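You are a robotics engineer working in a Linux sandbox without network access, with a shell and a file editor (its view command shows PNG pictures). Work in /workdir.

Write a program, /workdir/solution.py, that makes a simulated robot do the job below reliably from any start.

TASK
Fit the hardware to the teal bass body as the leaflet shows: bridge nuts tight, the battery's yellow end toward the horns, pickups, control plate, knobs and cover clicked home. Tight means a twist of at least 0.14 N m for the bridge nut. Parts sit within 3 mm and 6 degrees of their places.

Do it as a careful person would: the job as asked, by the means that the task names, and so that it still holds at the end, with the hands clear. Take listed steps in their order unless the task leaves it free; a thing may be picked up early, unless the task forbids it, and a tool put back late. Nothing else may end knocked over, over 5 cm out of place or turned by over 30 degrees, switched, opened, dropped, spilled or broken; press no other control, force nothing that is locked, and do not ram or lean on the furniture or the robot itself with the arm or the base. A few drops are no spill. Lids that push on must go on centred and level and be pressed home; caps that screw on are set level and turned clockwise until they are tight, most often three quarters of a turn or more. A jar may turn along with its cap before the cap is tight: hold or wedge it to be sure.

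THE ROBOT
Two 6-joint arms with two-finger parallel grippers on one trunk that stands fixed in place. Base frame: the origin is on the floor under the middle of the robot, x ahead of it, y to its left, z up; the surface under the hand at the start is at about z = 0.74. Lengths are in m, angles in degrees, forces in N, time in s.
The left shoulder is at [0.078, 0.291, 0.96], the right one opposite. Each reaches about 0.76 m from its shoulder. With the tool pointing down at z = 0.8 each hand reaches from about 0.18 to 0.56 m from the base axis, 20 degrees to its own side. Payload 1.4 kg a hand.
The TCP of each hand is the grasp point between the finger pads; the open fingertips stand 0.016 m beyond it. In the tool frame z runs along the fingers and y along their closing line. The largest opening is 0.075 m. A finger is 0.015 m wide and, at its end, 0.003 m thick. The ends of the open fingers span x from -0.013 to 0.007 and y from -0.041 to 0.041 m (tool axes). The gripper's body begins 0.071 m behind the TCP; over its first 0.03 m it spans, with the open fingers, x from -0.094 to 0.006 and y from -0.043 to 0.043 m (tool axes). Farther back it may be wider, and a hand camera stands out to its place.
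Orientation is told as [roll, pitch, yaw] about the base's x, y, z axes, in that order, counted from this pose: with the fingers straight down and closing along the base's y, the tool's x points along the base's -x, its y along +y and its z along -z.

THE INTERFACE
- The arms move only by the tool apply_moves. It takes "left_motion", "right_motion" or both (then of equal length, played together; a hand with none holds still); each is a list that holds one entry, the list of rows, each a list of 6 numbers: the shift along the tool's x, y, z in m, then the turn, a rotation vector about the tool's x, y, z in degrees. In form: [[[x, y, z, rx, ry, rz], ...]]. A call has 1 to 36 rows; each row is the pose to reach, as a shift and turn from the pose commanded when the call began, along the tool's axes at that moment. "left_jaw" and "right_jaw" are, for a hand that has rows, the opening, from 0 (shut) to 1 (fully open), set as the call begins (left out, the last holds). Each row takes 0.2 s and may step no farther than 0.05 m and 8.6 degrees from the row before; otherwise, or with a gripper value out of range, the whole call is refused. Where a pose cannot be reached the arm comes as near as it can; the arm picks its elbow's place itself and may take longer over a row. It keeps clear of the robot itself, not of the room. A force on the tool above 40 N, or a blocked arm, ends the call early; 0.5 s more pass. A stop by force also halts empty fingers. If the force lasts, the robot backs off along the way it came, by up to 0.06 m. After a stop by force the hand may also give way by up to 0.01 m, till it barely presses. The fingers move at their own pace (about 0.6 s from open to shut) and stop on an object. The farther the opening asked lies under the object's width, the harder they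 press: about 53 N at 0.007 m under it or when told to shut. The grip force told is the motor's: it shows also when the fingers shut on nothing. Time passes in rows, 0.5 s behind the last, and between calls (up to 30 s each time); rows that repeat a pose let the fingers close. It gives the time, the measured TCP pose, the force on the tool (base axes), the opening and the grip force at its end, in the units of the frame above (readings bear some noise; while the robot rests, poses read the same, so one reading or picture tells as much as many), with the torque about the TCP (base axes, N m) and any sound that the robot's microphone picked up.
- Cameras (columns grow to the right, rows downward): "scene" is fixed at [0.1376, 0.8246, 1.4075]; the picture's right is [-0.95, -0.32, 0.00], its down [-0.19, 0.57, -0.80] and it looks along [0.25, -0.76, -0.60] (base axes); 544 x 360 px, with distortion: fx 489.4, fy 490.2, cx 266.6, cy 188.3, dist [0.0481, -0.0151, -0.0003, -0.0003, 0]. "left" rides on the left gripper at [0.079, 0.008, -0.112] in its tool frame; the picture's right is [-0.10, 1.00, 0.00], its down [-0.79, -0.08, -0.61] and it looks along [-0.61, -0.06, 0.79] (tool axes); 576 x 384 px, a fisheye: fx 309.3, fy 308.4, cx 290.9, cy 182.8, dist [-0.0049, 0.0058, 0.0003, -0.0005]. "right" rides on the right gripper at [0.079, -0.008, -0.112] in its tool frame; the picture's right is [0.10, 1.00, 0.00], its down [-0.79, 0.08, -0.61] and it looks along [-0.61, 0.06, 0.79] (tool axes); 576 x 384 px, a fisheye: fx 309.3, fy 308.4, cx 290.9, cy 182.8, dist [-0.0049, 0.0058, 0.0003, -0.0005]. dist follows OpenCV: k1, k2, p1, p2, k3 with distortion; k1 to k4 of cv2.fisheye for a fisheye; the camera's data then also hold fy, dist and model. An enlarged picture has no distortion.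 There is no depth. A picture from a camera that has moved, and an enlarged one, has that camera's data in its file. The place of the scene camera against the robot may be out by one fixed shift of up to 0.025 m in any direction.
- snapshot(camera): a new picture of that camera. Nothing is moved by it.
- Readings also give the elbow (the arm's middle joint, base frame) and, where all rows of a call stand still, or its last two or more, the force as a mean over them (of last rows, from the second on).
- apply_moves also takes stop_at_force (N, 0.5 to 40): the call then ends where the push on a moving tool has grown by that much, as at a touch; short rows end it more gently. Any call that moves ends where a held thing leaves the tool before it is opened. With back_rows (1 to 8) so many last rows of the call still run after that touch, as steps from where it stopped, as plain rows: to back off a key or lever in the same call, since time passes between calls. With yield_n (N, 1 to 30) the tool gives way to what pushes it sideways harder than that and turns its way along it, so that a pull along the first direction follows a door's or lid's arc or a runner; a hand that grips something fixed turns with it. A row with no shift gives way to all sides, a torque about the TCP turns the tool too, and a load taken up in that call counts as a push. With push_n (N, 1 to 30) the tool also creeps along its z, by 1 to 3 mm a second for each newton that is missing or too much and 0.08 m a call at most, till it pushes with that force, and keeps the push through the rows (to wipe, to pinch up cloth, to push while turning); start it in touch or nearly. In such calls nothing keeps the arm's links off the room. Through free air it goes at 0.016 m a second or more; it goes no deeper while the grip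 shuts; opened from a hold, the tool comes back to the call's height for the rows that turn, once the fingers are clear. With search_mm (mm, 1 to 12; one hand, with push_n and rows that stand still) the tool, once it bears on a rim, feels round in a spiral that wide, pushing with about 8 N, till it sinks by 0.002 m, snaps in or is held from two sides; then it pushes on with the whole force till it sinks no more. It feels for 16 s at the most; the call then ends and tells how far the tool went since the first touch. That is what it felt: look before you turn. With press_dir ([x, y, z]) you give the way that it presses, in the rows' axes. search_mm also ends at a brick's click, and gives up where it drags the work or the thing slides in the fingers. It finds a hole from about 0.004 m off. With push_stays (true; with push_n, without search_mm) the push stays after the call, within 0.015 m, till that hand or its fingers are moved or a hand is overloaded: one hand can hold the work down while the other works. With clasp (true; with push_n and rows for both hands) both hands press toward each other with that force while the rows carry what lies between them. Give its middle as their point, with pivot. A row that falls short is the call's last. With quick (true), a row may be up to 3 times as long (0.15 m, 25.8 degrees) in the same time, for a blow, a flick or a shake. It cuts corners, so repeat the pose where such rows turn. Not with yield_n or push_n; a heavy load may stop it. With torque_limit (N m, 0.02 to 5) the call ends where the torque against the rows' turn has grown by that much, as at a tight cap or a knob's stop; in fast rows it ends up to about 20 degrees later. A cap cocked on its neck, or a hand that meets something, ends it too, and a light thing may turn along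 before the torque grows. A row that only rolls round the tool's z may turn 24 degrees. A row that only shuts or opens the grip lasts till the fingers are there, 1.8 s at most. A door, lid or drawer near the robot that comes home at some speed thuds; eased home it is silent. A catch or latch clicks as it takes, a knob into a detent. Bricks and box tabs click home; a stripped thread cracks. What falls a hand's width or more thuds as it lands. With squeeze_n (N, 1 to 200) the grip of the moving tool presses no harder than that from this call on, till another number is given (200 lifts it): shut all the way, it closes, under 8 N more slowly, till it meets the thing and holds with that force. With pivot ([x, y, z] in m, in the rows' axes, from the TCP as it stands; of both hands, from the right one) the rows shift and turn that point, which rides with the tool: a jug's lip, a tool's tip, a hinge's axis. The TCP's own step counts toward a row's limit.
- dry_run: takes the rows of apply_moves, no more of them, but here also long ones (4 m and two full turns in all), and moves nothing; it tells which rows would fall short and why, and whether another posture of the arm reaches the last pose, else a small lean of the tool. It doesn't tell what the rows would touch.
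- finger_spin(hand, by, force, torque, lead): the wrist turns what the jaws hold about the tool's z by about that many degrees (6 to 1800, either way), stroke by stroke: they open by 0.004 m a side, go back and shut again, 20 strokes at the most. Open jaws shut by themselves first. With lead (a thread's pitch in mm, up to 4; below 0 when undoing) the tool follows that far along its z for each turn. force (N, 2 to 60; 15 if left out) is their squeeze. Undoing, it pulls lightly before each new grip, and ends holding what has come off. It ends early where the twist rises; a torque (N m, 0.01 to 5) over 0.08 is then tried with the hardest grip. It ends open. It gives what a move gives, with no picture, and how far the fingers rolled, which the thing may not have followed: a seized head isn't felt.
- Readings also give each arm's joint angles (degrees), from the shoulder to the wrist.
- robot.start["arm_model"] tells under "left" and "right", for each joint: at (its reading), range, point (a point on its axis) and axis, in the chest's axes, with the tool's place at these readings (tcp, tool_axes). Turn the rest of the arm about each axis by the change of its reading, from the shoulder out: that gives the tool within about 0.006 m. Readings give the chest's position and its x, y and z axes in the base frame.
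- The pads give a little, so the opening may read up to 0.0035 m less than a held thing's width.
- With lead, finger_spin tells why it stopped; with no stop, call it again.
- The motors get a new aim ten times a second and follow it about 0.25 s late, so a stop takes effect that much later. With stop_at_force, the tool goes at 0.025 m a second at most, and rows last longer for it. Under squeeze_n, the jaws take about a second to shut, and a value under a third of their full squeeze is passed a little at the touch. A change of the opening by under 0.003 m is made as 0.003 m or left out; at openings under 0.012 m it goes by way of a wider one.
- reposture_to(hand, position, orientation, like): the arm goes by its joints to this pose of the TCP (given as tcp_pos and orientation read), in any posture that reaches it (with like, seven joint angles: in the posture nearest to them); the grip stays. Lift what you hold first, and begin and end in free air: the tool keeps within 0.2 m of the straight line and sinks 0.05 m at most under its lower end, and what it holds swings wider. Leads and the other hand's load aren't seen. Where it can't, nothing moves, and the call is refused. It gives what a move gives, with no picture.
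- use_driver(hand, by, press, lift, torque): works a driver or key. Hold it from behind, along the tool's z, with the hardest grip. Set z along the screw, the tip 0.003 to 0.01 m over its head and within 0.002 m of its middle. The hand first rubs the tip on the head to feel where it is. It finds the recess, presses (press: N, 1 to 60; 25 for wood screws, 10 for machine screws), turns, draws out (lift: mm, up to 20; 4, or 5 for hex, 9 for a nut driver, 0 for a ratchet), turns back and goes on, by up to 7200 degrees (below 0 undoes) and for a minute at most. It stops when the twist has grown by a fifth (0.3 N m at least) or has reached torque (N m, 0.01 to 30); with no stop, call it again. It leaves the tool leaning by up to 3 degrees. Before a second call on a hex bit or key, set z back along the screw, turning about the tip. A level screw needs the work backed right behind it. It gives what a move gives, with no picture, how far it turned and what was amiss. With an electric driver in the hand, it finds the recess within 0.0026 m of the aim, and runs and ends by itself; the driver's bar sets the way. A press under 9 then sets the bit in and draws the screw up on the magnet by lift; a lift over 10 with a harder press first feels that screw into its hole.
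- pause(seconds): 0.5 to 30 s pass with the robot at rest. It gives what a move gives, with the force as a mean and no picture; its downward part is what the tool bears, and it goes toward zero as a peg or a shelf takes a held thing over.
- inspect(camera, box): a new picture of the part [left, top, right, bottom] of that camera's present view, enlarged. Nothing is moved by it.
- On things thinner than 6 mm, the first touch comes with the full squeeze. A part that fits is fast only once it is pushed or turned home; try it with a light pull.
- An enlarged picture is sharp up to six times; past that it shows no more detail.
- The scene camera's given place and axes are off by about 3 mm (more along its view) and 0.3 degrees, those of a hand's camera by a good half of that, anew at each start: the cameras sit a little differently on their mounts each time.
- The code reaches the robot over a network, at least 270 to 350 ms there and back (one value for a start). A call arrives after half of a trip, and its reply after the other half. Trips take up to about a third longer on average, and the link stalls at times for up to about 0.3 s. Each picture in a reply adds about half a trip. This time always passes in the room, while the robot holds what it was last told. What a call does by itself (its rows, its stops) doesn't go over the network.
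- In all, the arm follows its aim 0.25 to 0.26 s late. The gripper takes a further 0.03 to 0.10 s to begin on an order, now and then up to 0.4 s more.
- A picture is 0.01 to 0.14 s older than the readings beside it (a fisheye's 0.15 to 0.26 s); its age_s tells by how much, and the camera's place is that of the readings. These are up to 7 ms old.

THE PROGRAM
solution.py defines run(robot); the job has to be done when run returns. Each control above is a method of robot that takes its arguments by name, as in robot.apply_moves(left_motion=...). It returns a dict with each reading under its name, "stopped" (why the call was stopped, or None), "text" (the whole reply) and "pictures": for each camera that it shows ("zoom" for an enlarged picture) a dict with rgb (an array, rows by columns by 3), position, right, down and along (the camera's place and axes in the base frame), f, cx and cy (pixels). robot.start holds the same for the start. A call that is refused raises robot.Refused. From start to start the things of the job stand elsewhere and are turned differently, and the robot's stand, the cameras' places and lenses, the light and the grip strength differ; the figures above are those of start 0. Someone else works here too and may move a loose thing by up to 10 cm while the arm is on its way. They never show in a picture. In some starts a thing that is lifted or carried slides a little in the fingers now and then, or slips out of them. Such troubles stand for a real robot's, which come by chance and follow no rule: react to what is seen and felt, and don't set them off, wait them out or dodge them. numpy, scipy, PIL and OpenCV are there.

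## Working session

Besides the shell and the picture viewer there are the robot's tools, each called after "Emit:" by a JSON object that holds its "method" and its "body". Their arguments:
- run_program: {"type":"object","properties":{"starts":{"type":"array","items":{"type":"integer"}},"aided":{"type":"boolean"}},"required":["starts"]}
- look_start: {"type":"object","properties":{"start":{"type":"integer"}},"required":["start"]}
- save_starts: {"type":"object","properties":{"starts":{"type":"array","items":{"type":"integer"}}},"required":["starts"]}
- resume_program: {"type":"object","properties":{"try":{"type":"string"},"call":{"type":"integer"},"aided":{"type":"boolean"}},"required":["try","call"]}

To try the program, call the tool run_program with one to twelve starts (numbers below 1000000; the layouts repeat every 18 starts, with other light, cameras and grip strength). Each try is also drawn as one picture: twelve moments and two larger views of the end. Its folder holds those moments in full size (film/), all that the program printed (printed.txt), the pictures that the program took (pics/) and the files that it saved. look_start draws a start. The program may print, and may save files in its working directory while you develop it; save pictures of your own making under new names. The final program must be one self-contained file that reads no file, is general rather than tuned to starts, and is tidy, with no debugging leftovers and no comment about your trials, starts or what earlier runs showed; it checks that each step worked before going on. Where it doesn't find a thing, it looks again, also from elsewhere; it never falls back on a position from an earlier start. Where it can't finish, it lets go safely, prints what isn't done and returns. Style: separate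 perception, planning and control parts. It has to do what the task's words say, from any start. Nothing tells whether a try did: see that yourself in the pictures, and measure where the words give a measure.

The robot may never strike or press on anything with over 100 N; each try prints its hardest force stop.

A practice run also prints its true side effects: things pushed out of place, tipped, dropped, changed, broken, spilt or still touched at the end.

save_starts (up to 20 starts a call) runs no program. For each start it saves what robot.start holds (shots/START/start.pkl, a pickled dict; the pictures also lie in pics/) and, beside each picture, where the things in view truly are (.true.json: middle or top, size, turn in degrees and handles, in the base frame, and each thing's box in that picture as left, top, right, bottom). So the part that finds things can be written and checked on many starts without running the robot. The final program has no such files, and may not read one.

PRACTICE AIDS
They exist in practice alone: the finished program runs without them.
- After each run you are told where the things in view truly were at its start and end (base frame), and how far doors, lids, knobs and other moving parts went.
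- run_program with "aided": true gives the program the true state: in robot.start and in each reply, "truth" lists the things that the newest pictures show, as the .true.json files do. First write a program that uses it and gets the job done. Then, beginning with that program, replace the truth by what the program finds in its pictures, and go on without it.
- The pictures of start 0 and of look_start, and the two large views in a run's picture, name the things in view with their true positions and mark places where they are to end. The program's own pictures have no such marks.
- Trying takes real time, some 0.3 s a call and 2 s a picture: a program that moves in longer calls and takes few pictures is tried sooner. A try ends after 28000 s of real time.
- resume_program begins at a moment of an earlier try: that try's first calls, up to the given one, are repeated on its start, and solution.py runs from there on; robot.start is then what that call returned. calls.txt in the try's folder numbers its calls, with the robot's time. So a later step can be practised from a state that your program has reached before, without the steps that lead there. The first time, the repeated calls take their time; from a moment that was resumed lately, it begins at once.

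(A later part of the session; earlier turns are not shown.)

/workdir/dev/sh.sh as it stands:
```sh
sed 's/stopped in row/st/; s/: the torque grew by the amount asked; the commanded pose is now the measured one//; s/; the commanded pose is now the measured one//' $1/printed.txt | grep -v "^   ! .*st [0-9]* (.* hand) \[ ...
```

Emit:
{"method": "resume_program", "body": {"try": "033_start31", "call": 1351, "aided": true}}

```text
start 31: the program ran to its end; ended at 3492 s after 466 calls; force stops 0; side effects: none; picture: runs/034_start31/film.png
truly, at the start (base frame, m): bass body middle [0.446, -0.08, 0.782], turned -94.0 degrees; bass bridge middle [0.399, 0.195, 0.757], turned -94.0 degrees; string saddle middle [0.554, 0.243, 0.762], turned 95.0 degrees; string saddle middle [0.336, 0.293, 0.762], turned -92.0 degrees; string saddle middle [0.595, 0.244, 0.762], turned 80.0 degrees; string saddle middle [0.656, 0.15, 0.762], turned 46.0 degrees; bass battery middle [0.557, -0.354, 0.765], turned -4.0 degrees; wide pickup middle [0.358, -0.376, 0.768], turned -89.0 degrees; slim pickup middle [0.658, -0.411, 0.762], turned -159.0 degrees; bridge nut middle [0.295, 0.188, 0.747], turned -107.0 degrees; bridge nut middle [0.479, 0.324, 0.751], turned -14.0 degrees; control plate middle [0.356, -0.469, 0.766], turned -156.0 degrees; dome knob middle [0.506, -0.336, 0.761], turned -94.0 degrees; dome knob middle [0.276, -0.382, 0.761], turned -177.0 degrees; dome knob middle [0.497, -0.47, 0.761], turned -119.0 degrees; battery cover middle [0.461, -0.338, 0.758], turned 85.0 degrees
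truly, at the end (base frame, m): bass body middle [0.445, -0.08, 0.782], turned -94.0 degrees; bass bridge middle [0.458, 0.064, 0.797], turned -94.0 degrees; string saddle middle [0.486, 0.051, 0.806], turned 86.0 degrees; string saddle middle [0.448, 0.054, 0.806], turned -94.0 degrees; string saddle middle [0.467, 0.053, 0.806], turned 86.0 degrees; string saddle middle [0.429, 0.055, 0.806], turned 87.0 degrees; wide pickup middle [0.452, -0.026, 0.788], turned -94.0 degrees; slim pickup middle [0.447, -0.106, 0.788], turned -94.0 degrees; bridge nut middle [0.403, 0.057, 0.81], turned 96.0 degrees; bridge nut middle [0.511, 0.05, 0.81], turned -91.0 degrees; control plate middle [0.354, 0.01, 0.791], turned -93.0 degrees; dome knob middle [0.356, 0.05, 0.807], turned 2.0 degrees; dome knob middle [0.354, 0.01, 0.807], turned -62.0 degrees; battery cover middle [0.548, -0.012, 0.798], turned 86.0 degrees; bass board middle [0.556, -0.089, 0.746], turned -94.0 degrees; leaflet middle [0.714, -0.099, 0.885], turned -94.0 degrees
81 0.74
   bear 10 (-0.3 0.8 -0.5) 0.4 deg F (0 0 11)
   ! [1682|1213]  ['heard: snap']
   bear 18 (-1.3 1.8 -2.5) 0.7 deg F (-0 -1 17)
  measure [1688|1218] -0.8 [([0.352, -0.03, 0.807], 0)]
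CHECKPOINT knob call 1689 t 3270.0
== battery 0
  study [1695|1225] battery (557 -351 765) T0 s0.71 n 2 sup 0.67 col 1.00 sure 9.0
  plan [1695|1227] right c5.2 w48 o59 -23>-23 
  sight (0.4 -0.4 0.6) 0.7 deg sup 0.72
  held (-0.3 -0.8 -0.6 0.2 -0.8 -0.2) 0.74 w47.4
   aim off (-5.0 -1.2 11.0 -0.6 1.3 -0.3) held (-1.0 1.3 -0.9 0.3 0.9 0.1) 0.74 seat (0.0 0.0 0.7) 0.75 
   aim off (2.6 0.8 10.2 0.6 1.3 -0.1) held (0.0 -0.9 1.2 0.2 2.0 0.2) 0.75 seat (-0.6 0.3 0.2) 0.78 
   aim off (-0.7 -0.9 -10.9 -0.4 0.3 -0.3) held (0.4 0.2 0.0 0.3 0.2 0.1) 0.67 seat (-0.0 0.0 -0.2) 0.77 
  measure [1724|1249] -0.3 [([0.548, -0.012, 0.785], 0)]
CHECKPOINT battery call 1725 t 3331.0
== battery cover 0
  study [1731|1256] battery cover (461 -337 758) T1 s0.86 n 2 sup 0.79 col 1.00 sure 9.0
  plan [1731|1257] right c5.7 w63 o74 -31>-30 
  sight (1.1 1.2 0.6) 1.2 deg sup 0.89
  held (0.1 -0.4 -0.7 -0.1 0.0 0.2) 0.90 w62.0
   aim off (-1.1 1.7 10.2 -0.1 0.5 0.5) held (0.1 0.4 0.2 -0.1 0.4 0.0) 0.76 seat (0.5 -0.4 0.0) 0.57 
   aim off (-1.2 -1.4 -0.3 -0.3 -0.5 -0.1) held (0.1 -0.5 0.2 -0.1 -0.6 -0.0) 0.56 seat (0.8 -0.9 0.7) 0.69 
   aim off (-0.7 0.6 -0.1 0.2 1.0 -0.0) held (-0.1 0.1 -0.2 -0.1 0.9 -0.0) 0.56 seat (0.0 -0.7 -1.7) 0.68 
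   aim off (1.4 -0.3 -0.1 0.1 -1.2 0.3) held (0.2 0.1 0.3 0.0 -1.1 -0.0) 0.55 seat (-1.0 0.9 -1.4) 0.73 
   aim off (-0.2 1.9 -0.4 -0.0 0.1 0.1) held (-0.3 0.1 0.0 0.0 0.1 0.1) 0.57 seat (0.3 -0.5 -1.7) 0.71 
   aim off (1.5 1.2 -0.3 0.3 0.1 0.3) held (-0.1 -0.1 0.4 0.0 0.0 -0.0) 0.55 seat (0.0 -0.8 -1.0) 0.74 
   aim off (-2.2 -1.7 0.2 0.2 1.0 0.3) held (-0.3 0.1 0.4 0.0 0.9 -0.0) 0.55 seat (-0.1 -0.3 -1.4) 0.71 
   aim off (1.7 0.4 -0.1 0.3 -1.1 0.3) held (0.0 0.2 -0.1 -0.0 -1.0 -0.1) 0.55 seat (-0.1 -1.1 -1.1) 0.74 
   aim off (1.3 0.4 -0.3 0.2 1.4 0.1) held (-0.2 -0.2 0.2 -0.0 1.0 0.0) 0.55 seat (-1.0 0.7 -1.5) 0.71 
   aim off (-0.3 0.9 -0.0 0.1 -0.8 0.3) held (-0.1 0.1 0.6 0.1 -0.8 -0.0) 0.54 seat (-0.0 -1.0 -1.5) 0.73 
   aim off (0.1 -0.6 -6.8 0.5 0.5 -0.2) held (0.0 -0.0 0.3 -0.0 0.0 0.1) 0.63 seat (-0.7 -0.1 -1.4) 0.84 
   bear 10 (-1.5 1.5 -1.3) 0.4 deg F (-2 -2 10)
   ! [1810|1335]  ['heard: snap']
   bear 18 (-3.2 1.1 -4.7) 1.1 deg F (-2 -2 16)
  measure [1816|1341] -0.1 [([0.548, -0.012, 0.798], 0)]
CHECKPOINT battery cover call 1817 t 3491.6
```

```bash
cd /workdir; sh dev/sh.sh runs/034_start31 | head -100
```

```text
restore 2650.1_5112_499_8682_1763_-4466_9733 /workdir/dev/states/2650.1_5112_500_8682_1763_-4464_9732.pkl 4.0
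  exam pale (507 -334 760) 30 ['knob (508 -334 762) T0 s0.68']
== saddle 0
  study [1364|911] saddle (656 150 762) T0 s0.54 n 2 sup 0.55 col 0.96 sure 2.1
  plan [1364|915] left c7.0 w16 o27 -37>-38 rest (379 241 752)
  sight (-0.1 1.5 -0.2) 0.5 deg sup 0.78
  held (2.1 0.2 -0.7 -0.1 -0.9 0.2) 0.85 w15.0
  held (-0.1 -0.2 0.0 -0.0 0.5 -0.0) 0.88 w15.0
  plan [1380|927] left c1.3 w16 o27 -8>-8 
  sight (-0.2 -0.8 -0.1) 1.4 deg sup 0.75
  held (0.5 -0.2 0.1 -0.0 -0.4 0.2) 0.84 w15.0
   aim off (3.7 2.8 12.3 0.1 0.3 -0.4) held (-0.1 0.4 0.8 -0.2 0.3 0.1) 0.62 seat (-0.7 -2.0 0.0) 0.80 0.80
   aim off (-1.3 -0.2 3.5 0.1 0.6 0.1) held (-0.1 -0.1 -0.5 -0.0 0.6 -0.0) 0.68 seat (-0.3 -1.3 0.2) 0.82 0.79
   aim off (-0.0 0.4 -8.3 0.5 0.9 0.2) held (-0.2 -0.0 -0.3 -0.1 1.0 0.1) 0.65 seat (-0.5 -1.1 -0.1) 0.00 0.78
   bear 5 (0.2 0.1 -1.5) 0.1 deg F (1 -1 5)
  measure [1409|949] 0.4 [([0.429, 0.055, 0.806], 0)]
CHECKPOINT saddle call 1410 t 2763.2
== saddle 1
  study [1419|958] saddle (334 295 762) T1 s0.62 n 3 sup 0.62 col 1.00 sure 3.2
  plan [1419|958] left c1.4 w16 o27 -7>-8 
  sight (-0.0 0.9 0.1) 0.5 deg sup 0.67
  held (-0.2 0.2 0.9 0.0 -0.1 -0.1) 0.74 w15.0
   aim off (-0.5 -1.3 10.5 -0.4 0.9 -0.3) held (-0.1 -0.1 0.7 0.1 0.3 -0.1) 0.69 seat (-0.4 -1.2 -0.2) 0.77 0.86
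   aim off (0.2 1.2 3.1 0.6 1.0 0.1) held (-0.2 -0.0 -0.4 -0.0 1.2 0.0) 0.68 seat (-0.6 -1.8 0.2) 0.83 0.86
   aim off (0.1 0.4 -7.1 0.7 0.1 0.1) held (-0.1 -0.0 -0.5 -0.0 -0.0 0.1) 0.63 seat (-0.6 -1.4 0.1) 0.00 0.85
   bear 5 (0.7 -0.5 -1.5) 0.4 deg F (-1 0 3)
  measure [1450|980] 0.9 [([0.448, 0.054, 0.806], 0)]
CHECKPOINT saddle call 1451 t 2826.7
== saddle 2
  study [1458|987] saddle (595 246 762) T0 s0.51 n 2 sup 0.62 col 0.95 sure 2.0
  plan [1458|987] left c2.5 w16 o27 -14>-15 
  sight (-0.3 1.8 -0.4) 0.6 deg sup 0.71
  held (-0.5 0.1 1.2 0.7 0.2 -0.8) 0.79 w15.0
   aim off (1.8 1.6 12.7 -0.1 -0.1 -0.3) held (-0.0 -0.3 -0.3 0.3 0.2 -0.1) 0.75 seat (0.3 -1.0 0.2) 0.73 0.91
   aim off (1.0 1.0 4.3 0.1 -1.0 0.3) held (0.2 0.3 0.1 -0.1 -1.0 -0.1) 0.76 seat (-0.3 -1.9 -0.1) 0.70 0.90
   aim off (-0.1 0.6 -7.7 -0.1 1.5 0.3) held (-0.3 -0.0 -0.1 -0.1 1.8 0.1) 0.78 seat (-1.1 -1.8 -0.8) 0.68 0.89
   bear 5 (0.0 -0.4 -0.7) 0.3 deg F (1 -1 5)
  measure [1488|1011] -0.3 [([0.467, 0.053, 0.806], 0)]
CHECKPOINT saddle call 1489 t 2891.1
== saddle 3
  study [1495|1017] saddle (554 246 762) T0 s0.59 n 2 sup 0.60 col 0.96 sure 1.9
  plan [1495|1017] left c1.7 w16 o27 -14>-15 
  sight (-0.8 -1.8 -0.8) 0.9 deg sup 0.71
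  held (-0.4 0.2 -0.4 -0.0 0.1 -0.0) 0.81 w15.0
   aim off (0.1 -1.7 14.3 0.2 1.0 -0.3) held (-0.2 0.3 0.5 -0.0 1.1 -0.0) 0.77 seat (0.1 -0.6 -0.3) 0.79 0.91
   aim off (-0.4 0.3 5.7 -0.0 1.4 0.2) held (-0.3 -0.3 -0.4 0.1 1.7 -0.1) 0.82 seat (0.1 -1.0 -0.1) 0.73 0.90
   aim off (1.4 0.1 -7.8 -0.3 -3.5 0.6) held (0.5 0.0 0.0 0.1 -3.4 -0.1) 0.80 seat (-1.1 -1.4 -1.0) 0.75 0.89
  measure [1524|1038] -0.8 [([0.486, 0.051, 0.806], 0)]
CHECKPOINT saddle call 1525 t 2950.3
== control plate 0
  study [1535|1062] control plate (357 -467 766) T61 s0.69 n 3 sup 0.67 col 1.00 sure 9.0
  plan [1535|1064] right c4.1 w46 o57 -52>7 
  sight (-0.6 -1.2 2.7) 1.6 deg sup 0.73
  held (1.3 -0.2 -0.4 1.3 -0.3 -0.6) 0.74 w44.9
   aim off (10.3 -3.5 3.7 -0.7 -0.7 -0.5) held (-1.3 -0.3 0.7 -0.2 0.2 -0.0) 0.65 seat (-0.0 0.0 0.2) 0.82 
   aim off (-0.1 1.1 4.5 0.5 0.9 -0.0) held (-0.7 0.0 -0.3 -0.2 1.2 0.1) 0.61 seat (0.2 -0.1 0.5) 0.62 
   aim off (0.2 -0.8 -15.0 -0.5 1.3 0.2) held (-0.7 -0.3 0.0 -0.0 1.4 -0.1) 0.65 seat (0.8 -0.7 0.3) 0.83 
   bear 10 (0.6 1.3 -0.7) 0.4 deg F (-1 -3 9)
   bear 18 (1.1 0.7 -2.5) 0.4 deg F (-0 -0 16)
   ! [1561|1087]  ['heard: snap']
   bear 26 (1.1 0.2 -4.4) 0.3 deg F (3 2 25)
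  measure [1567|1091] -0.5 [([0.354, 0.01, 0.791], 0)]
CHECKPOINT control plate call 1568 t 3042.3
== knob 0
  study [1577|1103] knob (276 -381 762) T0 s0.77 n 3 sup 0.71 col 1.00 sure 9.0
  plan [1577|1106] right c1.5 w19 o30 0>0 
  sight (0.8 0.7 -0.4) 0.4 deg sup 0.66
  held (0.0 -0.0 -1.2 -0.1 -0.5 0.0) 0.85 w17.6
   aim off (0.2 1.3 12.9 0.2 0.5 -0.0) held (0.3 -1.0 -0.0 -0.1 -0.5 -0.0) 0.79 seat (0.1 -1.3 -0.1) 0.72 0.71
   aim off (-0.2 -0.4 2.4 -5.1 -8.4 0.0) held (-1.5 0.3 2.1 0.4 9.7 -0.0) 0.58 seat (0.8 -1.0 -0.1) 0.72 0.73
   aim off (-1.6 0.8 -8.4 4.9 8.4 -0.1) held (1.5 -0.0 -1.3 -0.1 -9.5 0.0) 0.73 seat (-1.2 -1.6 -0.0) 0.74 0.75
   bear 10 (0.5 -0.1 -2.0) 0.1 deg F (1 3 11)
   ! [1602|1129]  ['heard: snap']
   bear 18 (-1.2 0.6 -4.1) 0.5 deg F (-0 -2 17)
  measure [1608|1134] -0.5 [([0.356, 0.05, 0.807], 0)]
CHECKPOINT knob call 1609 t 3119.1
== knob 1
  study [1620|1149] knob (497 -468 762) T0 s0.64 n 3 sup 0.65 col 1.00 sure 9.0
  plan [1620|1150] right c1.5 w19 o30 0>0 
  sight (0.1 1.8 1.0) 0.4 deg sup 0.73
  held (0.2 -0.7 0.3 -0.1 -0.2 0.1) 0.76 w17.8
   aim off (-0.8 3.8 12.2 0.4 0.8 -0.0) held (0.3 -0.5 -0.3 -0.1 -0.5 0.1) 0.78 seat (1.1 -1.1 0.6) 0.76 0.74
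   aim off (0.1 -0.5 4.9 -0.2 -0.3 0.0) held (0.2 -0.0 0.2 -0.1 0.1 0.0) 0.80 seat (0.6 -0.9 -0.0) 0.71 0.74
   aim off (0.1 -0.5 -12.0 -4.3 -3.7 0.0) held (-0.6 0.3 0.3 0.1 6.5 -0.0) 0.57 seat (-0.3 -1.2 0.0) 0.77 0.76
   bear 10 (-0.4 0.3 -1.4) 0.2 deg F (-1 -1 9)
   bear 18 (-0.5 0.2 -3.1) 0.3 deg F (-1 -2 17)
   ! [1645|1174]  ['heard: snap']
   bear 26 (-2.7 -1.1 -6.5) 0.8 deg F (-1 0 23)
  measure [1651|1181] 0.8 [([0.354, 0.01, 0.807], 0)]
CHECKPOINT knob call 1652 t 3203.0
== knob 2
  study [1659|1189] knob (507 -335 762) T0 s0.68 n 2 sup 0.70 col 1.00 sure 9.0
  plan [1659|1190] right c1.4 w19 o30 0>0 
  sight (-1.1 2.4 0.1) 0.3 deg sup 0.72
  held (0.6 -0.8 -1.6 0.4 -0.4 -0.1) 0.81 w17.4
   aim off (-1.8 3.8 13.7 0.9 -0.1 -0.0) held (0.3 -0.4 -0.2 0.2 -0.5 -0.0) 0.76 seat (1.5 -1.2 0.1) 0.75 0.64
   aim off (0.3 0.1 4.4 0.2 -0.3 0.0) held (0.3 0.1 -0.2 0.1 0.0 0.1) 0.79 seat (1.4 -1.4 -0.4) 0.80 0.69
   aim off (-0.5 -0.2 -9.2 -0.2 0.3 -0.0) held (-0.0 0.1 0.0 0.1 0.4 0.0) 0.67 seat (0.7 -0.2 -0.4) 0.81 0.74
   bear 10 (-0.3 0.8 -0.5) 0.4 deg F (0 0 11)
   ! [1682|1213]  ['heard: snap']
```

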